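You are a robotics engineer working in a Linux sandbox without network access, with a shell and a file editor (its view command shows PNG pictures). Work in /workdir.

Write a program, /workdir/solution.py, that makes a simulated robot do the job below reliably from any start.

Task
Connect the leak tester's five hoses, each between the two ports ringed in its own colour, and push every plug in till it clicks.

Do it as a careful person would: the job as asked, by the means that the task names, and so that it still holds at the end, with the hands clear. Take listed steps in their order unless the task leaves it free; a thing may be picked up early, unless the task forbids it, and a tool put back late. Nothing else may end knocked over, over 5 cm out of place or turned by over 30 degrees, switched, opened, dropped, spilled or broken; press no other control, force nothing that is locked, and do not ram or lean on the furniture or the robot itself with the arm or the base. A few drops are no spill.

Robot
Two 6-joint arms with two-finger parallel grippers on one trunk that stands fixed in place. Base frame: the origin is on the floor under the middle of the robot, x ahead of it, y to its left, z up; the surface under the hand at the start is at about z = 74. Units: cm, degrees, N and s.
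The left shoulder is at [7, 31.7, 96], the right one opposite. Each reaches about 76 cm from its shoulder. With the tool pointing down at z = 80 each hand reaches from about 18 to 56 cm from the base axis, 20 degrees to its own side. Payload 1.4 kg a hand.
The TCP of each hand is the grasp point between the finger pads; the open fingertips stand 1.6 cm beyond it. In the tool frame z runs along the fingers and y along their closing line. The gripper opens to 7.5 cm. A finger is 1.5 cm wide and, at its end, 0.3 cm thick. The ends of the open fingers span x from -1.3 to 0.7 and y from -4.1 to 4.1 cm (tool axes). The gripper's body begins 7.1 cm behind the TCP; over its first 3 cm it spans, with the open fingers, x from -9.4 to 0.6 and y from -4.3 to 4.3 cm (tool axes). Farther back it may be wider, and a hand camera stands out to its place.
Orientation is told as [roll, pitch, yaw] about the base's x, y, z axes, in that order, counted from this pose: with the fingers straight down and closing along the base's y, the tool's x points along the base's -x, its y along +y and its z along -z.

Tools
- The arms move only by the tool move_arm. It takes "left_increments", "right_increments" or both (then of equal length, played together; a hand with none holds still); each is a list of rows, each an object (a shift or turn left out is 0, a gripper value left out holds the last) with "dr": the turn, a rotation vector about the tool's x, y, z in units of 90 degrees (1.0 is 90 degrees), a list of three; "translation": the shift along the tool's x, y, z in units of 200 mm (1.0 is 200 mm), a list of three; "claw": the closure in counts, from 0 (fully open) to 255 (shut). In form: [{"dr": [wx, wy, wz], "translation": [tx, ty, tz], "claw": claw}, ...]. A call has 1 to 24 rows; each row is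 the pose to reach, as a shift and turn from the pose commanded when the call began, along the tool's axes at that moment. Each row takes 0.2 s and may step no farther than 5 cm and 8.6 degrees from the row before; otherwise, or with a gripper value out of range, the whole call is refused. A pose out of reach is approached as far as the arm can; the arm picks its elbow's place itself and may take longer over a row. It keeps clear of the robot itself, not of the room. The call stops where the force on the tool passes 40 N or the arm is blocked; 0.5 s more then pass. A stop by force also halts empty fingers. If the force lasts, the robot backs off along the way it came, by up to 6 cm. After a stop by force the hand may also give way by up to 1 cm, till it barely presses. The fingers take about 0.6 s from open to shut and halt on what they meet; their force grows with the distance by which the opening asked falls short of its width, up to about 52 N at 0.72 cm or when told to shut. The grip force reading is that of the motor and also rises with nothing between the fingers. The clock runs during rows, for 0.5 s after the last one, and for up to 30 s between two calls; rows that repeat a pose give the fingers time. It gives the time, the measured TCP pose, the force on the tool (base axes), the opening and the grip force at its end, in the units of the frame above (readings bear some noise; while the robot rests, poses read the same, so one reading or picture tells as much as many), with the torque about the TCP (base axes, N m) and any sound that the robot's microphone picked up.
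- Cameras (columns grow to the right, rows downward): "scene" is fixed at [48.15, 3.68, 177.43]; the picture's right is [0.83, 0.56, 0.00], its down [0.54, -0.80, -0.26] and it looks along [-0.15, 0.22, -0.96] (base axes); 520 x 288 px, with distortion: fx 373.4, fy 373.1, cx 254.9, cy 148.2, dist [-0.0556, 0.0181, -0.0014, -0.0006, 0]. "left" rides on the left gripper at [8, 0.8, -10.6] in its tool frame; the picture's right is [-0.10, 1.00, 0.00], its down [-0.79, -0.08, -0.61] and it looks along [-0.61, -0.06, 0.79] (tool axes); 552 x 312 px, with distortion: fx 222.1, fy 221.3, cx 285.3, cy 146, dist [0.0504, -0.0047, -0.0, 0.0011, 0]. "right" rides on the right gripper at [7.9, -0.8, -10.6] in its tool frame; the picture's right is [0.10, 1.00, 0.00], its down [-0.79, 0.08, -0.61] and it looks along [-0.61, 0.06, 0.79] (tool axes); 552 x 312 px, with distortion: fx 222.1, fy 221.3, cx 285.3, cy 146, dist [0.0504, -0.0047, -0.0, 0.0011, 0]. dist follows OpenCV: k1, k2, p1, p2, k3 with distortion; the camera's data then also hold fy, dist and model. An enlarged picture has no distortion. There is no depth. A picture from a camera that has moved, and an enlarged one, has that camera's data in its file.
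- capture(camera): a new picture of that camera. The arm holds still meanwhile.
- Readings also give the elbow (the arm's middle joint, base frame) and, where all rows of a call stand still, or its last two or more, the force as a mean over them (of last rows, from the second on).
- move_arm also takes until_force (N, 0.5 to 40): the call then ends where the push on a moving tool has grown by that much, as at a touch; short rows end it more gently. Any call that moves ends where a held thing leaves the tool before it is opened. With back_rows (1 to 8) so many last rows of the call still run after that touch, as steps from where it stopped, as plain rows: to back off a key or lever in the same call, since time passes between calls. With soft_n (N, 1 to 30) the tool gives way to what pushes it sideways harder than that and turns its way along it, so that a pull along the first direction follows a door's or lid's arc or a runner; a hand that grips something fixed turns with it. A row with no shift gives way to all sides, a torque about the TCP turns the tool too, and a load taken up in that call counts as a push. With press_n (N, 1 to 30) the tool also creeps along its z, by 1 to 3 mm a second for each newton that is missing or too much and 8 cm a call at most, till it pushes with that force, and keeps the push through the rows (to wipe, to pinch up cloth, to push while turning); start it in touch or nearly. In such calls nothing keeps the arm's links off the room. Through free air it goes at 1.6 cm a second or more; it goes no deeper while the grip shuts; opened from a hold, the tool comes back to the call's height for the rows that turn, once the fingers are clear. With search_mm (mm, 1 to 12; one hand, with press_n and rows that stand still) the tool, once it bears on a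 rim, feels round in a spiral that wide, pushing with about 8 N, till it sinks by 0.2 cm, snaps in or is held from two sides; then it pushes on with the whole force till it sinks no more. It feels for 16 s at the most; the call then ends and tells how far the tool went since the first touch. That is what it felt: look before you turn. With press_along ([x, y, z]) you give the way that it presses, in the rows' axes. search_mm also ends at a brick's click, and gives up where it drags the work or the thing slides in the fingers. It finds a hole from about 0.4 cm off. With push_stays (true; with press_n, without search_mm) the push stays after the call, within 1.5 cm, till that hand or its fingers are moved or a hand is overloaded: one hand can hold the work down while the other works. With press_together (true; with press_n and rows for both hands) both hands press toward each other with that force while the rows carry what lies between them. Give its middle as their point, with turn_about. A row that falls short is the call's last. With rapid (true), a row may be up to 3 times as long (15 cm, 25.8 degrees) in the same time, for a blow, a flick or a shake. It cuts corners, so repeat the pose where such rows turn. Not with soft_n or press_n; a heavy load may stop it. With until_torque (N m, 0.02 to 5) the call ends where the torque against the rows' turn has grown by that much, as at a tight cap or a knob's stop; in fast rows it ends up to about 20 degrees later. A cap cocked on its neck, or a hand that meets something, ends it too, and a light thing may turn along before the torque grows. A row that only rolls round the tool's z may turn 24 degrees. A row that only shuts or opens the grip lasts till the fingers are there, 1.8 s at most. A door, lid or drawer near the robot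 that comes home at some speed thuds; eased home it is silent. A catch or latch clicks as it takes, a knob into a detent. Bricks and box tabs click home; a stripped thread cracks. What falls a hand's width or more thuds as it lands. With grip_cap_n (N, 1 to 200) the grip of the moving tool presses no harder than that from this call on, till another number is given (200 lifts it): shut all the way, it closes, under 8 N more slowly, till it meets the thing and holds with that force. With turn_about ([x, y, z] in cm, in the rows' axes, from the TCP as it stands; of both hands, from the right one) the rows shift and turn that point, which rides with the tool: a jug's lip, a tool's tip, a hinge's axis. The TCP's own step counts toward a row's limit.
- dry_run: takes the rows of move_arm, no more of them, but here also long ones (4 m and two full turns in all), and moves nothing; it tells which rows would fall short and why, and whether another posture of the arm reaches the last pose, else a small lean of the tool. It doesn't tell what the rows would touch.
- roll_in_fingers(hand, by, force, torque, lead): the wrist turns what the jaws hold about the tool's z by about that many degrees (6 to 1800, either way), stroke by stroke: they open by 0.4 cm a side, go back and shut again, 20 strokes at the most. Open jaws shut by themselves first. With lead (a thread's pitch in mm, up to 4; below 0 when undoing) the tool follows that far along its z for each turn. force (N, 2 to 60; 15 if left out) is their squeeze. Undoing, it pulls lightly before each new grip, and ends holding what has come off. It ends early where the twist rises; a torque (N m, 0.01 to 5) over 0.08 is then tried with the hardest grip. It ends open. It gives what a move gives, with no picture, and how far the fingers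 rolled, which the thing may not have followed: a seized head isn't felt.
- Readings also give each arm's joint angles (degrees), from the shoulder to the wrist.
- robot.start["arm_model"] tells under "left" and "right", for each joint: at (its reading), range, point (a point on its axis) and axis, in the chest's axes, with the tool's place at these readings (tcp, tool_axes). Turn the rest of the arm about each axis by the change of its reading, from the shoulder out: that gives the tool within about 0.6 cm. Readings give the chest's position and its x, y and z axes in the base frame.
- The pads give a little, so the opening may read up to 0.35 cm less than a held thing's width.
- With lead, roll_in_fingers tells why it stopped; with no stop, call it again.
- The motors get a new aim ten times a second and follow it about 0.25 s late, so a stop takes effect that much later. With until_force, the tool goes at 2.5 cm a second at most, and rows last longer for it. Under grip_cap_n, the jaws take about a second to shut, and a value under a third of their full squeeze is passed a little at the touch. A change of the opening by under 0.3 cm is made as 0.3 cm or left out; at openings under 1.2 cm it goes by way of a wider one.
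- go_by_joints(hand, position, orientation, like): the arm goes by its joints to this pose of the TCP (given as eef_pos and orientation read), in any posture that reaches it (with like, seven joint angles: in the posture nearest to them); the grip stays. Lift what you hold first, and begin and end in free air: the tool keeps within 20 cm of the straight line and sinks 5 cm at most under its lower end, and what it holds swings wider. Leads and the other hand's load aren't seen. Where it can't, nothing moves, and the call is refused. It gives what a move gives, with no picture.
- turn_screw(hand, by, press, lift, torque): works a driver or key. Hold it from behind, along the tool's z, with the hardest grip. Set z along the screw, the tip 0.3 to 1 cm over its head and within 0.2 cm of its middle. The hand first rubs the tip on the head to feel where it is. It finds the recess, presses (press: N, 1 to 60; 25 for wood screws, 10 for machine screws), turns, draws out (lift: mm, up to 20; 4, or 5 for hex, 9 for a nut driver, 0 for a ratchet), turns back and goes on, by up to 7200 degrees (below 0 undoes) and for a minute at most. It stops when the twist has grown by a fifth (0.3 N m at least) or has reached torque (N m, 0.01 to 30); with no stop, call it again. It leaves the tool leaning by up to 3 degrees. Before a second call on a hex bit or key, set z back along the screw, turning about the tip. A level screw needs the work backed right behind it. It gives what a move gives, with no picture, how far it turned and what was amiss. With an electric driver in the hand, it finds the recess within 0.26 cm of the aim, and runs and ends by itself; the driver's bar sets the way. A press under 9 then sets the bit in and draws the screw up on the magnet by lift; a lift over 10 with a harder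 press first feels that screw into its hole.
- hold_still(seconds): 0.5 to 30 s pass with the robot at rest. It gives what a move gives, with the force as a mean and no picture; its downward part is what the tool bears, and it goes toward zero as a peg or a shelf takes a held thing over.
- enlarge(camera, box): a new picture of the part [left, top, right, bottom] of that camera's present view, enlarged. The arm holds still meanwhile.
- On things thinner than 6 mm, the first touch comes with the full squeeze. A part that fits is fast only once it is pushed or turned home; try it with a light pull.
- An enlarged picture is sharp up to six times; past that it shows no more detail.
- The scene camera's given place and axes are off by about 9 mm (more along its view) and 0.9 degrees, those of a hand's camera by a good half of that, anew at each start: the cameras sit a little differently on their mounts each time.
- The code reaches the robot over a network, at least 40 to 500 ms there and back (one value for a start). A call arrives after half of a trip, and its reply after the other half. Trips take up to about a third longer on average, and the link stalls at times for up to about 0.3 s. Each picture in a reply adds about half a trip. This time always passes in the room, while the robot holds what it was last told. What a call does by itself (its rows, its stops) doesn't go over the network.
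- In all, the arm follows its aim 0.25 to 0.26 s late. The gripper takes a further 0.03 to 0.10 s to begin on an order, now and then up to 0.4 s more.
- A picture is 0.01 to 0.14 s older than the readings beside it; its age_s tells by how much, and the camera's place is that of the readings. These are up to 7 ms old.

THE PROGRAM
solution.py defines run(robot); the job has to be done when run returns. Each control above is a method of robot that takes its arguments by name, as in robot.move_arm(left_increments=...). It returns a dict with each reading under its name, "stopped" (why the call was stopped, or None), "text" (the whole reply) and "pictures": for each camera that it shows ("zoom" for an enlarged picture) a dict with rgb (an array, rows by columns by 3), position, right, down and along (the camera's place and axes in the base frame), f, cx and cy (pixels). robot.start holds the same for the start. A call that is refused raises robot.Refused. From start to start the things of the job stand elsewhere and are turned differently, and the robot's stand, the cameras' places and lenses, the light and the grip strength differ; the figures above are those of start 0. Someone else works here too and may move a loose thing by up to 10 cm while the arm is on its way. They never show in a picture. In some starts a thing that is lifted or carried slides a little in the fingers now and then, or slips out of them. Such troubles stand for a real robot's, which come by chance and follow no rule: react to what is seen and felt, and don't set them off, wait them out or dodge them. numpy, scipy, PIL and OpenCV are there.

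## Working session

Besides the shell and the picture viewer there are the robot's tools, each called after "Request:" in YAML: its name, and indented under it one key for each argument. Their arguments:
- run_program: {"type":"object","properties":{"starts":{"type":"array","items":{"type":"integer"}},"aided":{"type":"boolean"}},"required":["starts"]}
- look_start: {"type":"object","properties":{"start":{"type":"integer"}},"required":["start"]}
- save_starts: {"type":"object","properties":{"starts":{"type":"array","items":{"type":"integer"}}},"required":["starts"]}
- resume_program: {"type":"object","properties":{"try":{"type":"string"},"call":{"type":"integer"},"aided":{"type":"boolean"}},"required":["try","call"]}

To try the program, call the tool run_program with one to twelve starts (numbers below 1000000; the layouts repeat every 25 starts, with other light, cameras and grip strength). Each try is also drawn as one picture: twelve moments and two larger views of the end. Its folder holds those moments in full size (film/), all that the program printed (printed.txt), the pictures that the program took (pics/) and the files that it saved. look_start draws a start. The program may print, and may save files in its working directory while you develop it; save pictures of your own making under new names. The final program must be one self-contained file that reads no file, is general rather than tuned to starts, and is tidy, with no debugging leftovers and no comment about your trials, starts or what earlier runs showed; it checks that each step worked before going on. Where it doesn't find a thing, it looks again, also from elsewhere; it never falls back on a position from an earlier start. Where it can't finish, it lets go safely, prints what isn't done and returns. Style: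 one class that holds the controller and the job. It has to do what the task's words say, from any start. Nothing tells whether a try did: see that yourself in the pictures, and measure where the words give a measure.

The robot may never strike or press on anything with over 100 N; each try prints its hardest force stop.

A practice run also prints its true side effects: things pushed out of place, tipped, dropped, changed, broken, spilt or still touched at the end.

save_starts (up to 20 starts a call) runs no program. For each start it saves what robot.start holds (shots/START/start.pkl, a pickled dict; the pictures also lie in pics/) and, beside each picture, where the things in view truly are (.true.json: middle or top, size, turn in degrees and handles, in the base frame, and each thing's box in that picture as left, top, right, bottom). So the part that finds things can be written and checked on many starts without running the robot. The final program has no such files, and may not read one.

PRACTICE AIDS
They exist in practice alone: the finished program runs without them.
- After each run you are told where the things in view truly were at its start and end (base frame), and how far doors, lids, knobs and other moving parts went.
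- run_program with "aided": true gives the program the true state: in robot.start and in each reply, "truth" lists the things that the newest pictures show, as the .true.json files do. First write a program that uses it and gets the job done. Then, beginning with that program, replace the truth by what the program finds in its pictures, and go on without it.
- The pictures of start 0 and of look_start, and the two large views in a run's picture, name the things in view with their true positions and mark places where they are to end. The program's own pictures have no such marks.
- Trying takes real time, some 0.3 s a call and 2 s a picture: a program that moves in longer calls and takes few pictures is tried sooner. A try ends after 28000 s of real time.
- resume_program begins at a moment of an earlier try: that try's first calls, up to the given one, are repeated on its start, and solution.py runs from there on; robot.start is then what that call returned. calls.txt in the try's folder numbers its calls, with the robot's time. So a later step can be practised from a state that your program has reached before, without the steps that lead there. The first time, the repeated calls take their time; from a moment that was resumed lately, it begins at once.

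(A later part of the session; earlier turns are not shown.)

View /workdir/tmp/a.png

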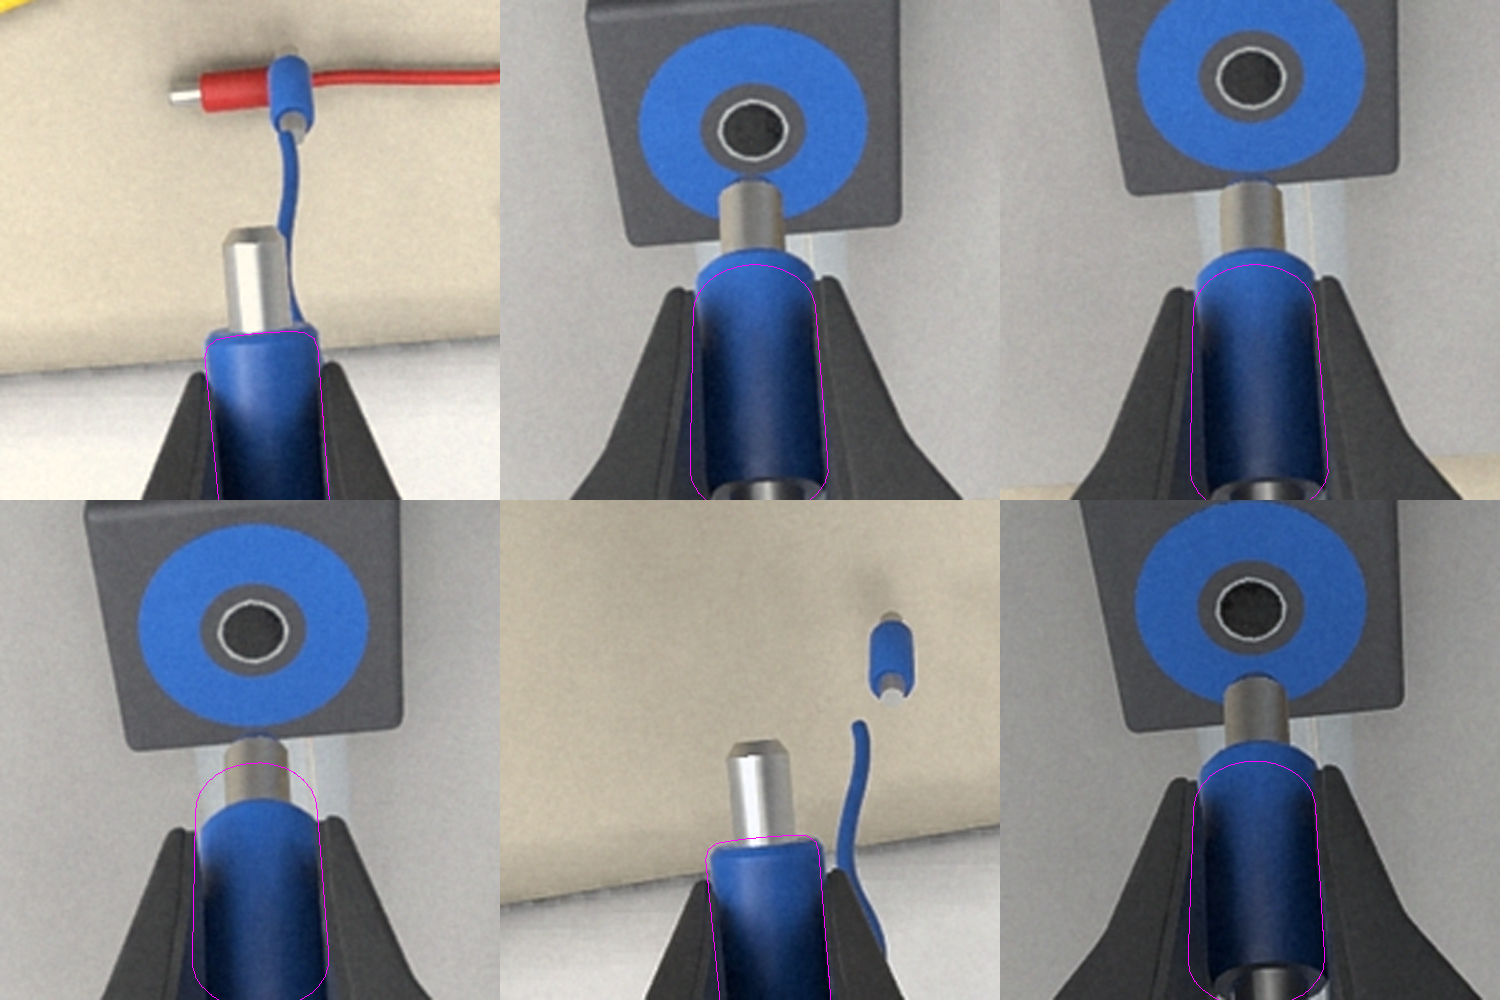

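```bash
cd /workdir; wc dev/*.py; cat dev/geo.py dev/parts.py
```

```text
  327  1927 16902 dev/core.py
   43   292  2551 dev/dbg.py
  128   634  4721 dev/geo.py
  383  2478 20078 dev/job.py
   19    63  1038 dev/load.py
   15    42   629 dev/m.py
   16    69  1014 dev/p.py
   53   376  2337 dev/parts.py
  212  1611 11654 dev/plug.py
  155  1007  7514 dev/see.py
   27   228  1731 dev/x1.py
   51   426  2936 dev/x2.py
   18   133   920 dev/x3.py
   13    33   385 dev/x4.py
 1460  9319 74410 total
"""Connects the five hoses of a leak tester, each between the two ports of its colour.

Lengths are in cm, angles in degrees, forces in N. A hand's attitude is told by
its heading (the way that its camera side faces), its tilt (fingers towards the
heading) and its roll (fingers to the side).
"""
from itertools import combinations, product
from math import acos, asin, atan2, cos, degrees, radians, sin
from types import SimpleNamespace

import cv2
import numpy as np
from scipy import ndimage
from scipy.optimize import least_squares
from scipy.spatial.transform import Rotation

UP = np.array([0., 0., 1.])
TOOL_DOWN = np.diag([-1., 1., -1.])


# ---------------------------------------------------------------- geometry

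def norm(v):
    return float(np.sqrt(np.dot(v, v)))


def unit(v):
    return np.asarray(v, float) / max(norm(v), 1e-9)


def cross(a, b):
    return np.array([a[1] * b[2] - a[2] * b[1], a[2] * b[0] - a[0] * b[2], a[0] * b[1] - a[1] * b[0]])


def wrap(angle):
    return (angle + 180) % 360 - 180


def turn(axis, angle):
    """Rotation about a unit axis."""
    x, y, z = axis
    skew = np.array([[0, -z, y], [z, 0, -x], [-y, x, 0]])
    return np.eye(3) + sin(radians(angle)) * skew + (1 - cos(radians(angle))) * skew @ skew


def from_vector(v):
    return turn(unit(v), norm(v))


def to_vector(rotation):
    return Rotation.from_matrix(rotation).as_rotvec(degrees=True)


def orthonormal(columns):
    u, _, v = np.linalg.svd(np.array(columns, float).T)
    return u @ v


def swing(axis, a, b):
    """Signed angle about an axis from a to b."""
    return degrees(atan2(axis @ cross(a, b), a @ b - (a @ axis) * (b @ axis)))


def level(heading):
    return np.array([cos(radians(heading)), sin(radians(heading)), 0.])


def bearing(v):
    return degrees(atan2(v[1], v[0]))


def attitude(heading, tilt=0., roll=0.):
    """Tool axes; the roll is about the level line of the heading."""
    ahead = level(heading)
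    upright = np.stack([ahead, cross(-UP, ahead), -UP], 1)
    return turn(ahead, roll) @ upright @ turn((0, 1, 0), tilt)


# -------------------------------------------------------------- kinematics

def make_arm(model, chest):
    """Geometry of one arm at the joint readings of its model."""
    joints = [j for j, axis in enumerate(model['axis']) if any(axis)]
    at, limits, points, axes = (np.array(model[key], float)[joints] for key in ('at', 'range', 'point', 'axis'))
    axes /= np.linalg.norm(axes, axis=1)[:, None]
    points += chest
    upper, fore = points[2] - points[1], points[3] - points[2]
    bend = swing(axes[1], upper, fore)
    limits[2, 0] = at[2] - bend + 6
    return SimpleNamespace(at=at, limits=limits, points=points, axes=axes, upper=upper, fore=fore, bend=bend,
                           wrist=points[5] + axes[5] * ((points[4] - points[5]) @ axes[5]),
                           tcp=np.array(model['tcp']) + chest, tool=orthonormal(model['tool_axes']))


def forward(arm, q):
    """TCP, tool axes, joint axes and points on them at the joint angles q."""
    rotation, shift, axes, points = np.eye(3), np.zeros(3), [], []
    for axis, point, angle in zip(arm.axes, arm.points, q - arm.at):
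        axes.append(rotation @ axis)
        points.append(rotation @ point + shift)
        rotation = rotation @ turn(axis, angle)
        shift = points[-1] - rotation @ point
    return rotation @ arm.tcp + shift, rotation @ arm.tool, np.array(axes), np.array(points)


def inverse(arm, p, R):
    """Joint angles for a pose; out of reach, the elbow comes out straight."""
    axes, points, pitch_axis = arm.axes, arm.points, arm.axes[1]
    whole = R @ arm.tool.T
    wrist = p + whole @ (arm.wrist - arm.tcp)
    pan = swing(axes[0], arm.wrist - points[0], wrist - points[0])
    undo = turn(axes[0], -pan)
    wrist, whole = points[0] + undo @ (wrist - points[0]), undo @ whole
    last = whole @ axes[5]
    side = degrees(asin(np.clip(last @ pitch_axis, -1, 1)) - asin(axes[5] @ pitch_axis))
    side *= np.sign(pitch_axis @ cross(axes[4], axes[5]))
    pitch = swing(pitch_axis, turn(axes[4], side) @ axes[5], last)
    lead = turn(pitch_axis, pitch)
    spin = swing(axes[5], arm.tool[:, 0], (lead @ turn(axes[4], side)).T @ whole @ arm.tool[:, 0])
    span = wrist - lead @ (arm.wrist - points[3]) - points[1]
    a, b = norm(arm.upper), norm(arm.fore)
    elbow = degrees(acos(np.clip((span @ span - a * a - b * b) / (2 * a * b), -1, 1))) - arm.bend
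    shoulder = swing(pitch_axis, arm.upper + turn(pitch_axis, elbow) @ arm.fore, span)
    return wrap(arm.at + [pan, shoulder, elbow, pitch - shoulder - elbow, side, spin])


def joint_margin(arm, q):
    return float(np.minimum(q - arm.limits[:, 0], arm.limits[:, 1] - q).min())


# ------------------------------------------------------ the things and the hand

COLOURS = ('red', 'yellow', 'green', 'blue', 'white')
MANIFOLD, BLOCKS = 0, 1

# The tester's frame starts at the middle port of the manifold; x runs towards the blocks.
PITCH = 7.
PORTS = {(row, k): np.array([7.5 * row, PITCH * (k - 2), 1. * row]) for row in (MANIFOLD, BLOCKS) for k in range(5)}
RING_RADIUS = 1.61
PORT_HEIGHT = 4.6
CHAMBER_RADIUS, CHAMBER_AXIS, CAP_FACE, ARCH_TOP = 1.4, -2., 20.1, 13.
# Boxes: x from, x to, y from, y to, top.
TESTER_BOXES = np.array([(-3, 20.6, -21.8, 18.2, -3.4), (-2.2, 2.2, -21.8, 17.5, 0)]
                        + [(5.3, 9.7, y - 2.2, y + 2.2, 1) for y in PITCH * np.arange(-2, 3)]
                        + [(9.7, CAP_FACE, y - 1.4, y + 1.4, -.6) for y in PITCH * np.arange(-2, 3)])
TESTER_MIDDLE = np.array([8.8, -1.8, 0])
SHELF_BOX = np.array([(-30, 16., -43.2, 43.2, 86.)])
SHELF_ROOM, LONGEST_SLIDE = 21., 4.3

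# Places on a plug are told by their distance from its tip.
SLEEVE_RADIUS, SLEEVE_FRONT, SLEEVE_REAR, NIPPLE_RADIUS, PLUG_LENGTH = .7, 1.2, 3.85, .39, 4.6
SLEEVE_MIDDLE = (SLEEVE_FRONT + SLEEVE_REAR) / 2
GRIP_PLACE, GRASP_OPENING, SLEEVE_GRIP, WANTED_LEAN = 2.7, 2.6, (1.05, 1.52), 7.
HOSE_SPAN = 32.
PAD = np.array([-.3, 0, 1.])

NOMINAL_TABLE = 74.
WHITE_OVER_TABLE = np.array([1, 1.05, 1.17])
JOINT_STIFFNESS = np.array([80., 80, 80, 10, 10, 10])
JOINT_FRICTION = np.array([.28, .6, .38, .18, .32, .3])


def claw_for(opening):
    return int(np.clip(255 * (1 - opening / 7.5), 0, 255))


def hand_points(opening):
    """Points on the fingers, the gripper's body and the camera, in tool axes."""
    points = [(x, side * (opening / 2 + thick), 1.6 - back)
              for back in (0, .7, 1.5, 2.5, 4, 6) for x in (-.9 - .9 * back, -.3 - .4 * back, .4)
              for thick in (0, .3 + .34 * back) for side in (-1, 1)]
    points += product((-9.4, -6, -3, .6), (-4.3, 0, 4.3), (-7.1, -10.1))
    points += product((6.5, 9.5), (-2, 2), (-9, -12))
    return np.array(points)


def tops(boxes, points, margin):
    """Height of the highest box under each point."""
    x, y = points[:, :1], points[:, 1:2]
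    over = (x > boxes[:, 0] - margin) & (x < boxes[:, 1] + margin) & (y > boxes[:, 2] - margin) & (y < boxes[:, 3] + margin)
    return np.where(over, boxes[:, 4], -np.inf).max(1)
```

```bash
cd /workdir; cat dev/core.py
```

```text
class HoseJob:
    """Drives one arm, sees through its camera and does the job."""

    def __init__(self, robot):
        self.robot = robot
        self.reply = robot.start
        self.side = None
        self.tester = None
        self.ports = {}
        self.table = NOMINAL_TABLE
        self.gains = np.ones(3, np.float32)
        self.seated = set()
        self.clicked = False
        self.held = None

    # ------------------------------------------------------------- the arm

    def use_arm(self, side):
        self.side = side
        self.arm = make_arm(self.robot.start['arm_model'][side], np.array(self.robot.start['chest position']))
        self.offsets, self.mount = np.zeros(6), np.zeros(6)
        self.sag, self.travel_sense = np.zeros(6), np.zeros(6)
        self.claw = 0
        picture = self.robot.start['pictures'][side]
        self.lens = self.in_tool_axes(picture, self.robot.start)
        self.take_reply(self.reply)
        self.reset_command()

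    def read_pose(self, reply):
        angles = reply[self.side + '_orientation']
        return np.array(reply[self.side + '_eef_pos']), Rotation.from_euler('xyz', angles, degrees=True).as_matrix() @ TOOL_DOWN

    def take_reply(self, reply):
        """Keeps a reply's readings: q as read, p and R as they truly are."""
        self.reply = reply
        self.q = inverse(self.arm, *self.read_pose(reply))
        self.p, self.R = forward(self.arm, self.q + self.offsets)[:2]
        self.opening = reply[self.side + '_opening']

    def reset_command(self):
        """Makes the commanded pose known again: the arm is sent to where it is."""
        self.command = self.read_pose(self.reply)
        self.sag[:] = 0
        try:
            self.take_reply(self.robot.go_by_joints(
                hand=self.side, position=list(self.reply[self.side + '_eef_pos']),
                orientation=list(self.reply[self.side + '_orientation']), like=list(self.reply[self.side + '_joint angles'])))
        except self.robot.Refused as error:  #dbg
            say('reset refused', error)  #dbg
        except self.robot.Refused:
            pass

    def joints_for(self, p, R):
        return inverse(self.arm, p, R) - self.offsets

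    def path(self, start, goal):
        """Joint readings at short steps to a goal: on a straight line where the joints allow it."""
        first, last = forward(self.arm, start)[0], forward(self.arm, goal)[0]
        shares = np.linspace(0, 1, int(max(norm(last - first) / 2, np.abs(goal - start).max() / 5)) + 2)[1:]
        by_joints = [start + (goal - start) * share for share in shares]
        straight = [inverse(self.arm, first + (last - first) * share, forward(self.arm, q)[1]) for share, q in zip(shares, by_joints)]
        least = min(joint_margin(self.arm, start), joint_margin(self.arm, goal), 3) - .5
        return straight if all(joint_margin(self.arm, q) > least for q in straight) else by_joints

    def drive(self, *goals, step=4.):
        """Commands joint readings one after the other and eases to a halt; a stop is an error."""
        path = [inverse(self.arm, *self.command)]
        for goal in goals:
            path += self.path(path[-1], np.clip(goal, *(self.arm.limits + [.5, -.5]).T))
        poses = [forward(self.arm, q)[:2] for q in path]
        spans = [max(norm(b[0] - a[0]) / step, norm(to_vector(a[1].T @ b[1])) / min(7.5, 2 + 2 * step), np.abs(q - before).max() / 8, 1e-6)
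                 for a, b, before, q in zip(poses, poses[1:], path, path[1:])]
        along = np.r_[0, np.cumsum(spans)]
        to_go = np.cumsum(np.r_[0, .2, .45, .7, np.ones(int(along[-1]))])
        stations = along[-1] - to_go[to_go < along[-1]][::-1]
        poses = [forward(self.arm, q)[:2] for q in np.transpose([np.interp(stations, along, joint) for joint in np.transpose(path)])]
        while poses:
            batch, poses = poses[:24], poses[24:]
            p, R = self.command
            rows = [dict(dr=list(to_vector(R.T @ b) / 90), translation=list(R.T @ (a - p) / 20), claw=self.claw) for a, b in batch]
            self.command = batch[-1]
            self.move(rows)

    def move(self, rows, **options):
        self.take_reply(self.robot.move_arm(**{self.side + '_increments': rows}, **options))
        self.clicked |= any(line.startswith('heard') and 'snap' in line for line in self.reply['text'].splitlines())
        self.trace('move')  #dbg
        reason = self.reply['stopped']
        if reason:
            self.reset_command()
            raise RuntimeError(f'the arm stopped: {reason}')

    def pause(self, seconds=.5):
        self.take_reply(self.robot.hold_still(seconds=seconds))

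    def give_way(self, q, force, point):
        """How far the soft joints give when the tool presses with a force at a point."""
        _, _, axes, points = forward(self.arm, q + self.offsets)
        return np.degrees(np.cross(axes, (point - points) / 100) @ force / JOINT_STIFFNESS)

    def go(self, p, R, via=(), step=4., push=None):
        """One move to a true pose, with the joints' friction, sag and give allowed for.

        push is a force to press with and its point.
        """
        goal = self.joints_for(p, R)
        stops = [self.joints_for(*pose) for pose in via]
        error = goal - (stops[-1] if stops else self.q)
        self.travel_sense = np.where(np.abs(error) > .12, np.sign(error), .8 * self.travel_sense)
        lead = self.sag + (0 if push is None else self.give_way(goal, *push))
        self.drive(*[q + lead for q in stops], goal + lead + self.travel_sense * JOINT_FRICTION, step=step)
        return goal - self.q

    def settle(self, p, R, tolerance=.15, tries=5, point=PAD, via=(), step=4.):
        """Moves through free air until a point of the tool is where it should be."""
        def miss():
            return norm(self.p + self.R @ point - p - R @ point)

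        for _ in range(tries):
            error = self.go(p, R, via, step)
            via = ()
            if miss() > 1.5:
                self.pause()
            if miss() < tolerance:
                return True
            if miss() > 2.5:
                self.reset_command()
            else:
                self.sag = np.clip(self.sag + np.where(np.abs(error) > .12, .6 * error, 0), -4, 4)
        return False

    def set_grip(self, opening, force=200):
        self.claw = claw_for(opening)
        self.move([dict(claw=self.claw)], grip_cap_n=force)

    # ------------------------------------------------------------ the room

    def on_tester(self, local):
        origin, yaw = self.tester
        return origin + np.asarray(local, float) @ turn(UP, yaw).T

    def tester_local(self, points):
        origin, yaw = self.tester
        return (points - origin) @ turn(UP, yaw)

    def port(self, key):
        return self.on_tester(PORTS[key])

    def open_ports(self, colour):
        return [self.ports[row, colour] for row in (BLOCKS, MANIFOLD) if self.ports[row, colour] not in self.seated]

    def is_begun(self, colour):
        return len(self.open_ports(colour)) == 1

    def clearance(self, points, margin=.3, hoses=False):
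        """Height of each point over the table, the shelf, the tester, its seated plugs and, if asked, their arches."""
        floor = np.maximum(self.table, tops(SHELF_BOX, points, 1.5))
        if self.tester:
            boxes = [(x - .7, x + .7, y - .7, y + .7, z + 4) for x, y, z in (PORTS[key] for key in self.seated)]
            if hoses and self.seated:
                lanes = [PORTS[key][1] for key in self.seated]
                boxes.append((-1, 8.5, min(lanes), max(lanes), ARCH_TOP))
            floor = np.maximum(floor, self.tester[0][2] + tops(np.array(list(TESTER_BOXES) + boxes), self.tester_local(points), margin))
        return points[:, 2] - floor

    def reachable(self, p, R, margin=3.):
        return joint_margin(self.arm, self.joints_for(p, R)) > margin

    def outward(self, p):
        """Heading from the arm's base to a point."""
        return bearing(p - self.arm.points[0])

    def raised(self, p, R, height):
        """The nearest pose within reach that has the pads at a height or above."""
        pad = p + R @ PAD
        away = level(self.outward(pad))
        for drop, back, lean in sorted(product((0, 3, 6, 10), (0, 3, 6, 10, 15), (0, 10, 20, 30)), key=lambda c: c[0] * 3 + c[1] + c[2] / 4):
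            axes = turn(cross(away, UP), lean) @ R
            place = pad + UP * max(height - drop - pad[2], 0) - away * back - axes @ PAD
            if self.reachable(place, axes):
                return place, axes
        return p, R

    def travel(self, p, R, height=None, step=4., tolerance=2.5):
        """Goes up, across and down to a pose; over standing hoses it goes higher."""
        if height is None:
            height = self.table + 11
            if self.seated and min(self.tester_local(np.array([self.p, p]))[:, 0]) < 18:
                height = self.table + 22
        via = [self.raised(self.p, self.R, height), self.raised(p, R, height)]
        return self.settle(p, R, tolerance, 4, via=via, step=step)

    # ---------------------------------------------------------- the camera

    def in_tool_axes(self, picture, reply):
        p, R = self.read_pose(reply)
        return SimpleNamespace(rgb=picture['rgb'].astype(np.float32), f=picture['f'], centre=np.array([picture['cx'], picture['cy']]),
                               origin=R.T @ (picture['position'] - p),
                               axes=R.T @ orthonormal([picture['right'], picture['down'], picture['along']]))

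    def placed(self, shot, p, R, mount=None):
        """The view of a picture that was taken with the tool at a true pose."""
        mount = self.mount if mount is None else mount
        return SimpleNamespace(rgb=shot.rgb, f=shot.f, centre=shot.centre, shot=shot,
                               origin=p + R @ (shot.origin + mount[:3]), axes=R @ from_vector(mount[3:]) @ shot.axes)

    def look(self, target=None, width=None):
        """A picture without distortion, taken at rest: all of the view, or so many cm of it around a point."""
        size = np.array(self.lens.rgb.shape[1::-1])
        half, middle = size / 2, size / 2
        if target is not None:
            view = self.placed(self.lens, self.p, self.R)
            depth = (target - view.origin) @ view.axes[:, 2]
            half = half * np.clip(view.f * width / depth / size[0], 1 / 6, 1)
            middle = np.clip(project(view, target), half, size - half)
        box = [int(round(v)) for v in np.r_[middle - half, middle + half]]
        for _ in range(4):
            picture = self.robot.enlarge(camera=self.side, box=box)
            self.seen(picture)  #dbg
            shot = self.in_tool_axes(picture['pictures']['zoom'], self.reply)
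            if norm(shot.origin - self.lens.origin) < .4 and norm(to_vector(shot.axes @ self.lens.axes.T)) < .3:
                break
            say('  . drift', shot.origin - self.lens.origin, to_vector(shot.axes @ self.lens.axes.T))  #dbg
            self.pause()
        shot.origin, shot.axes, shot.rgb = self.lens.origin, self.lens.axes, shot.rgb * self.gains
        return self.placed(shot, self.p, self.R)

    def balance(self, view):
        """Sets the white balance by a view that shows mostly the table."""
        white = np.median(view.rgb.reshape(-1, 3), 0) / self.gains * WHITE_OVER_TABLE
        gains = np.float32(white.min() / white)
        view.rgb, self.gains = view.rgb * gains / self.gains, gains

    def viewpoint(self, target, wishes, room=3.):
        """The first wished pose (heading, tilt, roll, distance) that can show a point above the fingers."""
        for heading, tilt, roll, distance in wishes:
            R = attitude(heading, tilt, roll)
            p = target - R @ (self.lens.origin + distance * unit([-.36, 0, 1]))
            points = p + hand_points(self.opening) @ R.T
            near_body = norm((p + R @ self.lens.origin - self.arm.points[0])[:2]) < 13
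            if self.reachable(p, R) and not near_body and self.clearance(points, 2, True).min() > room:
                return p, R
        return None

    # ---------------------------------------------------------- the tester

    def rest_pose(self, swung=50):
        """High up, to the arm's own side."""
        heading = swung * np.sign(self.arm.points[0][1])
        R = attitude(heading + 180, -10)
        return np.r_[self.arm.points[0][:2] + 24 * level(heading)[:2], self.table + 30], R

    def search_tester(self, swung):
        """Looks for the tester with this arm's camera, and turns towards any rings on its side."""
        base = self.arm.points[0]
        heading = swung * np.sign(base[1])
        pose = np.r_[base[:2] + 20 * level(heading)[:2], self.table + 23], attitude(heading + 180, 10)
        for shift, tilts in ((0, (10, 20, 30)), (-3, (20, 30, 10)), (2, (0, 10, 20)), (0, ())):
            self.travel(*pose)
            rings = [ring for ring in find_rings(self.look()) if abs(ring[1][2] - self.table - PORT_HEIGHT) < 5]
            found = fit_tester(rings)
            say('search', self.side, swung, len(rings), found and found[:2])  #dbg
            if found:
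                self.tester, self.ports = found[:2], found[2]
                return True
            if len(rings) < 2 or np.mean([place[1] for _, place in rings]) / base[1] < .3:
                break
            middle = np.mean([place for _, place in rings], 0) + [shift, 0, 0]
            pose = self.viewpoint(middle, [(180, t, 0, d) for d in (29, 26, 23, 20) for t in tilts], 9) or pose
        return False

    def find_tester(self):
        """Picks the arm that has the tester in front of it and parks the other."""
        for side in ('left', 'right'):
            self.use_arm(side)
            self.travel(*self.rest_pose(), height=self.table + 28)
        for swung, side in product((0, -25, 25), ('left', 'right')):
            self.use_arm(side)
            if self.search_tester(swung):
                return
            self.travel(*self.rest_pose(), height=self.table + 28)
        raise RuntimeError('the tester was not found')

    def match_rings(self, rings, within):
        """Pairs seen rings with ports, by colour and by the shift that suits most of them."""
        pairs = [(self.ports[row, colour], place) for colour, place in rings for row in (MANIFOLD, BLOCKS)
                 if (row, colour) in self.ports and abs(place[2] - self.tester[0][2]) < 4]
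        shifts = [(place - self.on_tester(PORTS[key]))[:2] for key, place in pairs]
        groups = [[pair for pair, other in zip(pairs, shifts) if norm(other - shift) < 2.5] for shift in shifts if norm(shift) < within]
        return max(groups, key=len, default=[])

    def calibrate(self):
        """Finds the joints' offsets, the camera's true seat and the tester's pose from views of the rings."""
        sightings = []
        wishes = [(180, 15, 0), (180, 35, 0), (150, 20, 22), (110, 20, 0), (110, 0, -20), (150, 5, -20), (180, 0, 0),
                  (210, 5, 20), (250, 0, 20), (250, 20, 0), (210, 20, -22)]
        for heading, tilt, roll in wishes:
            pose = self.viewpoint(self.on_tester([3.75, 0, 0]), [(heading, tilt + more, roll, d) for more in (0, 10, -10) for d in (25, 21)])
            if pose:
                self.settle(*pose, 2.5, 1, via=[self.raised(*pose, self.table + 14)])
                view = self.look()
                pairs = self.match_rings(find_rings(view), 6)
                say('calib', heading, tilt, roll, len(pairs))  #dbg
                if len(pairs) >= 3:
                    sightings.append((self.q, view.shot, [PORTS[key] for key, _ in pairs], project(view, np.array([p for _, p in pairs]))))
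        if len(sightings) < 4:
            raise RuntimeError('too few views of the rings to calibrate the arm')
        origin = np.r_[self.tester[0][:2], self.table + PORT_HEIGHT]
        spread = np.array([.01, .6, .6, 2, 2, 2] + [.45, .25, .8] + [.5] * 3 + [9, 9, .3, 9])

        def misses(x):
            values, found = x * spread, [x]
            for q, shot, ports, pixels in sightings:
                view = self.placed(shot, *forward(self.arm, q + values[:6])[:2], values[6:12])
                places = origin + values[12:15] + np.array(ports) @ turn(UP, self.tester[1] + values[15]).T
                found.append((project(view, places) - pixels).ravel() / (.008 * shot.f))
            return np.concatenate(found)

        fit = least_squares(misses, np.zeros(16), loss='soft_l1', f_scale=2)
        values = fit.x * spread
        self.offsets, self.mount = values[:6], values[6:12]
        self.tester = origin + values[12:15], self.tester[1] + values[15]
        self.table = self.tester[0][2] - PORT_HEIGHT
        self.take_reply(self.reply)
        say('calibrated', values[:12], self.tester, 'rms', np.std(fit.fun[16:]))  #dbg
```

```bash
cd /workdir; cat dev/job.py
```

```text
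    def check_tester(self):
        """Follows the tester if it has moved, and notes the colours of its ports."""
        for heading, roll in ((180, 0), (150, 15), (210, -15), (110, 0), (250, 0)):
            pose = self.viewpoint(self.on_tester([3.75, 0, 0]), [(heading, t, roll, d) for d in (27, 31, 35) for t in (20, 10, 0, -10)], 2)
            if not pose:
                continue
            self.travel(*pose)
            view = self.look(self.on_tester([3.75, 0, 0]), 50)
            self.keep('tester', view)  #dbg
            rings = find_rings(view)
            pairs = self.match_rings(rings, 13)
            if len(pairs) < min(2, len(PORTS) - len(self.seated)):
                continue
            self.follow([(key, on_plane(view, project(view, place), self.port(key)[2])) for key, place in pairs], .4)
            for (colour, place), key in product(rings, PORTS):
                if norm((place - self.port(key))[:2]) < 2 and key not in self.ports.values():
                    self.ports.setdefault((key[0], colour), key)
            if len(self.ports) == len(PORTS):
                return
        raise RuntimeError('the ports are not in sight')

    def follow(self, seen, least):
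        """Moves the tester's known pose to suit ports seen elsewhere, if they are off by more than the least."""
        if max((norm(place - self.port(key)) for key, place in seen), default=0) < least:
            return
        origin, yaw = self.tester

        def misses(x):
            gaps = [(origin + turn(UP, yaw + x[2]) @ PORTS[key] - place)[:2] + x[:2] for key, place in seen]
            return np.r_[np.ravel(gaps) / .1, x[2] / 3]

        x = least_squares(misses, np.zeros(3)).x
        say('follow', x, len(seen))  #dbg
        self.tester = origin + np.r_[x[:2], 0], yaw + x[2]

    def shortfall(self):
        """How far each end of the manifold has to move out for the hand to pass the robot's shelf."""
        ports = [self.port((MANIFOLD, k)) for k in range(5)]
        needs = [(SHELF_ROOM - x) * (abs(y) < SHELF_BOX[0, 3] + 4) for x, y, _ in ports]
        return np.array([max(needs[:2]), max(needs[3:])])

    def make_room(self):
        """Slides the tester out by a few cm where the shelf is in the hand's way."""
        if self.shortfall().max() < .4:
            return
        home = self.on_tester(TESTER_MIDDLE)
        self.clear_band(TESTER_BOXES[0, 1] + min(self.shortfall().max(), LONGEST_SLIDE) + 2.6)
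        for _ in range(6):
            needs, spare = self.shortfall(), LONGEST_SLIDE - norm(self.on_tester(TESTER_MIDDLE) - home)
            say('room', needs, spare, self.tester)  #dbg
            if needs.max() < .4 or spare < .4:
                return
            self.pull_tester(4 * int(np.argmax(needs)), min(needs.max() + .2, 2 * spare))
            self.check_tester()

    def clear_band(self, edge):
        """Moves the plugs that lie in the tester's way farther out."""
        for colour, _, guess, _ in self.scan(self.on_tester([32, 0, -4]), COLOURS, True):
            x, y, _ = self.tester_local(guess)
            plug = x < edge and abs(y + 2) < 23 and self.measure_plug(colour, guess)
            if plug:
                self.fetch(colour, *plug, edge + 1)

    def pull_tester(self, k, distance):
        """Takes one end of the tester by its block and draws it up and outwards, so that it slides."""
        out = level(self.tester[1])
        R = attitude(self.tester[1] + 180, 28)
        p = self.port((BLOCKS, k)) - 1.2 * UP - R @ PAD
        self.set_grip(5.6)
        self.travel(p - 4 * R[:, 2], R, self.table + 14, tolerance=.3)
        self.settle(p, R, .3, 2, step=1.5)
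        self.set_grip(0)
        if self.opening > 3.8:
            start, force, moved = self.p, 12, 0.
            while force < 36 and moved < distance:
                self.go(start + out * min(moved + .6, distance), R, step=3, push=(force * unit(out + UP), p + R @ PAD))
                before, moved = moved, (self.p - start) @ out - .02 * force
                force += 3 if moved < before + .5 else 0
                say('pull', force, self.p - start)  #dbg
                if self.p[2] > start[2] + 1.5:
                    break
            self.go(start + out * max(moved, 0), R, step=3)
        self.side_view(self.p, 90)  #dbg
        self.set_grip(5.6)
        self.go(self.p - 5 * R[:, 2], R, step=2.5)

    # -------------------------------------------------------- finding a plug

    def scan(self, target, colours, bare=False):
        """Colour, score, sleeve middle and tip direction of the loose plugs around a place on the table."""
        pose = self.viewpoint(target, [(self.outward(target) + 180, t, 0, d) for t in (-5, -15, -25, -35) for d in (38, 44, 50)])
        if not pose:
            return []
        self.travel(*pose)
        view = self.look(target, 54)
        if bare:
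            self.balance(view)
        self.keep('survey', view)  #dbg
        return [(colour, score, middle, axis) for colour in colours
                for score, middle, axis in spot_plugs(view, colour, self.table, (0, 20, 40) if self.is_begun(colour) else (0,))
                if self.in_work_area(middle) and in_frame(view, project(view, middle + np.outer((-4, 3), axis))).all()]

    def survey(self, colours):
        """Looks over the table until it shows a plug that can be taken; gives the handiest one seen."""
        found = []
        for k, (x, y) in enumerate(((32, 0), (32, 26), (32, -26), (12, 30), (12, -30), (45, 12), (45, -12))):
            for colour, score, middle, axis in self.scan(self.on_tester([x, y, -4]), colours, k == 0):
                grasp = self.plan_grasp(middle, axis)
                cost = norm((middle - self.arm.points[0])[:2]) / 10 + (grasp.cost if grasp else 20) + 8 * max(1.15 - score, 0)
                found.append((cost, colour, middle))
                say('spotted', colour, round(score, 2), self.tester_local(middle), axis, round(cost, 1))  #dbg
            if found and (min(plug[0] for plug in found) < 15 or k >= 2):
                return min(found, key=lambda plug: plug[0])[1:]
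        raise RuntimeError(f'no loose plug in sight: {", ".join(colours)}')

    def in_work_area(self, place):
        x, y, _ = self.tester_local(place)
        on_tester = tops(TESTER_BOXES, np.array([[x, y]]), -2)[0] > -PORT_HEIGHT
        return -5 < x < 52 and abs(y) < 43 and not on_tester

    def measure_plug(self, colour, guess):
        """Sleeve middle and tip direction of a plug near a guess, from views from its two sides."""
        views, heading = [], self.outward(guess) + 180
        wishes = sorted(product((10, 0, -10, -20, -30), (22, 26, 31, 37)), key=lambda wish: wish[1] - wish[0] / 4)
        for roll in (24, -24, 0):
            pose = self.viewpoint(guess, [(heading, t, roll * share, d) for share in (1, .6) for t, d in wishes], 5)
            if not pose:
                continue
            if views:
                self.settle(*pose, 2.5, 2)
            else:
                self.travel(*pose)
            views.append(self.look(guess, 28))
            self.keep('close', views[-1], colour=colour, guess=guess)  #dbg
            plug = match_plug(views, colour, guess, self.table)
            if plug:
                say('measured', colour, self.tester_local(plug[0]), plug[1])  #dbg
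                return plug
        return None

    # --------------------------------------------------------- taking a plug

    def plan_grasp(self, middle, axis, rough=False):
        """The best way to take a plug by its sleeve; a rough grasp serves only to move it."""
        place = middle - axis * (GRIP_PLACE - SLEEVE_MIDDLE)
        rolls = range(-45, 46, 5) if rough else (0, -5, 5, -10, 10)
        options = []
        for sense, tilt, roll in product((1, -1), range(-35, 26, 5), rolls):
            skew = 0 if sense > 0 else -12 * np.sign(self.lens.origin[1])
            R = turn(axis, roll) @ attitude(bearing(sense * axis) + skew, tilt)
            angle = lean(axis @ R)
            if rough:
                options.append((abs(roll) / 5 + abs(tilt) / 10, R))
            elif -62 < angle < 76:
                options.append((abs(roll) / 4 + (max(angle - 65, 0) / 4 if sense > 0 else 1 + abs(tilt + 8) / 6), R))
        for cost, R in sorted(options, key=lambda option: option[0]):
            p = place - R @ PAD
            if not self.reachable(p, R) or not self.reachable(p - 4 * R[:, 2], R, 0):
                continue
            lift = max(self.table - (p + hand_points(2 * SLEEVE_RADIUS) @ R.T)[:, 2].min(), 0)
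            points = p + UP * lift + hand_points(GRASP_OPENING) @ R.T
            height = self.clearance(points)
            if lift < (.6 if rough else .24) and (height > np.minimum(points[:, 2] - self.table, .2) - .01).all():
                return SimpleNamespace(cost=cost, p=p + UP * lift, R=R, grounded=lift > 0)
        return None

    def pick(self, colour, middle, axis, grasp):
        """Takes a plug, after one more look at it from just above."""
        p, R = grasp.p, grasp.R
        self.claw = claw_for(GRASP_OPENING)
        self.travel(p - 4 * R[:, 2], R, tolerance=.8)
        view = self.look(middle, 14)
        self.keep('hover', view, colour=colour, middle=middle, axis=axis)  #dbg
        shifts = np.array([(x, y, 0) for x in np.arange(-1.2, 1.3, .15) for y in np.arange(-1.2, 1.3, .15)])
        scores = score_plugs(view, likeness(view, colour), middle + shifts, np.tile(axis, (len(shifts), 1)))
        if scores.max() < .45:
            raise RuntimeError(f'the {colour} plug has moved')
        shift = np.zeros(3)
        if axis[2] > -.3:
            shift = (refine_plug([view], colour, middle + shifts[np.argmax(scores)], axis, self.table)[0] - middle) * [1, 1, 0]
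        say('hover', scores.max().round(2), shifts[np.argmax(scores)], 'shift', shift)  #dbg
        p = p + shift
        self.settle(p - 1.5 * R[:, 2], R, .25, 3, step=2)
        if grasp.grounded:
            self.go(p - .4 * UP, R, step=1)
        else:
            self.settle(p, R, .25, 3, step=1)
        say('grasp at', (self.p - p) @ R, 'dz', (self.p - p)[2])  #dbg
        self.set_grip(0, 10)
        self.side_view(middle)  #dbg
        if not SLEEVE_GRIP[0] < self.opening < SLEEVE_GRIP[1]:
            self.release()
            raise RuntimeError(f'the {colour} plug was missed')
        along = unit(axis @ self.R * [1, 0, 1])
        self.held = PAD + along * ((middle + shift + axis * SLEEVE_MIDDLE - self.p - self.R @ PAD) @ axis), along
        say('picked', self.opening, self.held[0], round(lean(self.held[1])))  #dbg

    def fetch(self, colour, middle, axis, edge=24.5):
        """Drags a plug to where it can be taken well, beyond an edge in front of the tester."""
        grasp = self.plan_grasp(middle, axis, True)
        if not grasp:
            raise RuntimeError(f'the {colour} plug is out of reach')
        far_end = middle - HOSE_SPAN * level(bearing(axis))
        for angle, pull in sorted(product(range(-80, 81, 5), (0, 3, 6, 10, 15)), key=lambda c: abs(c[0]) / 3 + c[1]):
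            way = level(bearing(axis) + angle)
            place = np.r_[(far_end + (HOSE_SPAN + pull) * way)[:2], self.table + SLEEVE_RADIUS]
            x, y, _ = self.tester_local(place)
            swivel = turn(UP, angle)
            p, R = place + swivel @ (grasp.p - middle), swivel @ grasp.R
            if norm(place - middle) > 3 and x > edge and abs(y) < 36 and self.reachable(p, R):
                trials = [self.plan_grasp(place + level(self.outward(place)) * 2, turn(UP, a) @ way) for a in (-8, 8)]
                if all(trial and trial.cost < 2.6 for trial in trials):
                    break
        else:
            raise RuntimeError(f'there is no better place for the {colour} plug')
        say('fetch', colour, self.tester_local(middle), '->', self.tester_local(place), angle, pull, 'cost', grasp.cost)  #dbg
        self.pick(colour, middle, axis, grasp)
        self.go(p + .2 * UP, R, via=[(self.p - 3 * self.R[:, 2], self.R), (p + 2.5 * UP, R)], step=2.5)
        self.side_view(place)  #dbg
        self.release()

    def check_hold(self):
        if self.opening < SLEEVE_GRIP[0]:
            raise RuntimeError('the plug has left the fingers')

    def release(self, rise=6.):
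        self.set_grip(GRASP_OPENING)
        self.held = None
        self.go(*self.raised(self.p, self.R, (self.p + self.R @ PAD)[2] + rise), step=2.5)

    # ------------------------------------------------------ standing a plug up

    def hang_out(self, colour, lane):
        """Lifts a loose hose until it hangs, and turns it to trail away from the tester."""
        self.set_grip(0)
        R = attitude(self.tester[1] + 180, -20)
        above = self.raised(self.on_tester([CAP_FACE + 5, lane, 0]), R, self.table + 26)
        self.go(*above, via=[self.raised(self.p, self.R, self.table + 8), self.raised(self.p, self.R, self.table + 24)])
        self.side_view(self.p - UP * 12, 90)  #dbg
        self.measure_hold(colour)

    def measure_hold(self, colour):
        """Finds how the plug sits in the fingers; gives the view."""
        self.check_hold()
        view = self.look(self.p + self.R @ self.held[0], 17)
        tool = self.placed(view.shot, np.zeros(3), np.eye(3))
        self.keep('held', view, colour=colour, held=self.held, tool=(tool.origin, tool.axes))  #dbg
        self.held = fit_held(tool, colour) or self.held
        return view

    def pivot(self, face, heading, sense):
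        """Turns the plug in a light grip by pressing its tip against a face.

        The face is a cap on the camera's side (sense 1), where the fingertips end the stroke,
        or a chamber's flank on the other side (sense -1).
        """
        tip, axis = self.held
        angle, length, way = lean(axis), (tip - PAD) @ axis, level(heading) * sense
        first = np.clip(sense * 45 - angle, -22, 25) if abs(angle) > 25 else -WANTED_LEAN
        slant = angle + first

        def pose(share, last, shift=0):
            R = attitude(heading, first + (last - first) * share)
            pad = face - way * NIPPLE_RADIUS - length * attitude(heading, slant * (1 - share))[:, 2]
            if sense > 0:
                pad = np.r_[(pad - way * .3 * share)[:2], face[2] - .55 + .3 * (1 - share)]
            return pad + shift - R @ PAD, R

        last = next((t for t in (-WANTED_LEAN, -12, -17) if self.reachable(*pose(1, t, -way), 1)), -20)
        above = pose(0, last, 6 * UP - way)
        self.settle(*pose(0, last, -.6 * way), .4, 2, via=[self.raised(*above, self.table + 11), above], step=3)
        self.side_view(face)  #dbg
        self.set_grip(0, 2)
        arc, force = [pose(share, last) for share in (.25, .5, .75)], 3.2 if sense > 0 else 1.4
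        for _ in range(4):
            self.go(*pose(1, last), via=arc, step=.7, push=(way * force, face))
            self.side_view(face)  #dbg
            short = (pose(1, last)[0] - self.p) @ way
            say('pivot', sense, round(slant), round(force, 1), 'short', round(short, 2), 'dz', round(self.p[2] - pose(1, last)[0][2], 2))  #dbg
            if short < (.7 if sense > 0 else .3):
                break
            arc, force = [], force + .3 + .5 * short
        self.set_grip(0)
        axis = turn((0, 1, 0), -last) @ UP
        self.held = PAD + length * axis, axis
        self.go(*pose(1, last, 8 * UP - way), via=[pose(1, last, UP - way)], step=3)
        self.check_hold()

    def stand_up(self, colour, key):
        """Turns the held plug until it points nearly along the fingers."""
        yaw, lane = self.tester[1], PORTS[key][1]
        if lean(self.held[1]) > 0:
            self.pivot(self.on_tester([CAP_FACE, lane, 0]), yaw + 180, 1)
        else:
            side = np.sign(PORTS[self.ports[BLOCKS, colour]][1] - lane) or 1
            self.pivot(self.on_tester([15, lane + side * CHAMBER_RADIUS, CHAMBER_AXIS - .3]), yaw + side * 90, -1)

    # -------------------------------------------------------- seating a plug

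    def port_heading(self, colour, key):
        """A heading that keeps the camera off standing hoses and leaves the hose its way."""
        if key[0] == MANIFOLD:
            return self.tester[1] + 125 * (np.sign(self.ports[BLOCKS, colour][1] - key[1]) or 1)
        return self.tester[1] + 180 - 22 * ((MANIFOLD, key[1]) in self.seated) * (1 if key[1] >= 2 else -1)

    def upright(self, heading, place):
        """The pose that has the held plug upright with its tip at a place."""
        R = attitude(heading, -lean(self.held[1]))
        return place - R @ self.held[0], R

    def hover(self, colour, key, heading):
        """Holds the plug over its port and measures both; gives the port's place."""
        port = self.port(key)
        height = 11 if key[0] == MANIFOLD and self.tester_local(self.p)[0] > 6 else 4
        if norm((self.p - port)[:2]) > 3:
            via = [self.raised(self.p, self.R, port[2] + height + 3), self.upright(heading, port + UP * height)]
        else:
            via = []
        self.settle(*self.upright(heading, port + UP * 3.5), .5, 3, via=via, step=3)
        view = self.measure_hold(colour)
        self.side_view(port + 6 * UP, 70)  #dbg
        seen = fit_ring(view, colour, port)
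        say('ring', None if seen is None else seen - port)  #dbg
        return port if seen is None else seen

    def press_home(self, heading, port):
        """Sets the tip into the port and pushes ever harder; tells whether the plug clicked."""
        tip = self.held[0]
        self.settle(*self.upright(heading, port + UP * .45), .1, 6, point=tip, step=1)
        say('aimed', self.p + self.R @ tip - port)  #dbg
        self.clicked = False
        depth = 0.
        for force in (3, 8, 15, 22, 28, 34):
            self.go(*self.upright(heading, port - UP * depth), step=.8, push=(-force * UP, port))
            depth = max(port[2] - (self.p + self.R @ tip)[2], 0)
            say('push', force, self.p + self.R @ tip - port, self.clicked)  #dbg
            if self.clicked or (force >= 15 and depth < .012 * force):
                break
        self.go(*self.upright(heading, port - UP * (SLEEVE_FRONT if self.clicked else min(depth, .5))), step=1.5)
        return self.clicked

    def seat(self, colour, key):
        heading = self.port_heading(colour, key)
        for shift in ((0, 0), (0, 0), (.2, 0), (-.2, 0), (0, .2), (0, -.2)):
            port = self.hover(colour, key, heading)
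            if not -8 < lean(self.held[1]) < 24:
                self.stand_up(colour, key)
            elif self.press_home(heading, port + turn(UP, heading) @ np.r_[shift, 0]):
                self.seated.add(key)
                self.release(16)
                self.side_view(port + 6 * UP, 90)  #dbg
                return
        raise RuntimeError(f'the {colour} plug did not click')

    # ---------------------------------------------------------------- the job

    def connect_next(self):
        """Finds a loose plug and seats it; a hose that is begun comes first."""
        colours = [colour for colour in COLOURS if self.open_ports(colour)]
        begun = [colour for colour in colours if self.is_begun(colour)][:1]
        plug = None
        if begun:
            colour = begun[0]
            plug = self.measure_plug(colour, self.on_tester([29, PORTS[self.ports[BLOCKS, colour]][1], -2.5]))
        if not plug:
            self.check_tester()
            colour, guess = self.survey(begun or colours)
            plug = self.measure_plug(colour, guess)
        if not plug:
            raise RuntimeError(f'the {colour} plug was lost from sight')
        grasp = self.plan_grasp(*plug)
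        if not grasp:
            return self.fetch(colour, *plug)
        key = self.open_ports(colour)[0]
        self.pick(colour, *plug, grasp)
        if begun:
            self.set_grip(0)
            self.go(*self.raised(self.p, self.R, self.table + 9), step=2)
        else:
            self.hang_out(colour, PORTS[key][1])
        self.stand_up(colour, key)
        self.seat(colour, key)
```

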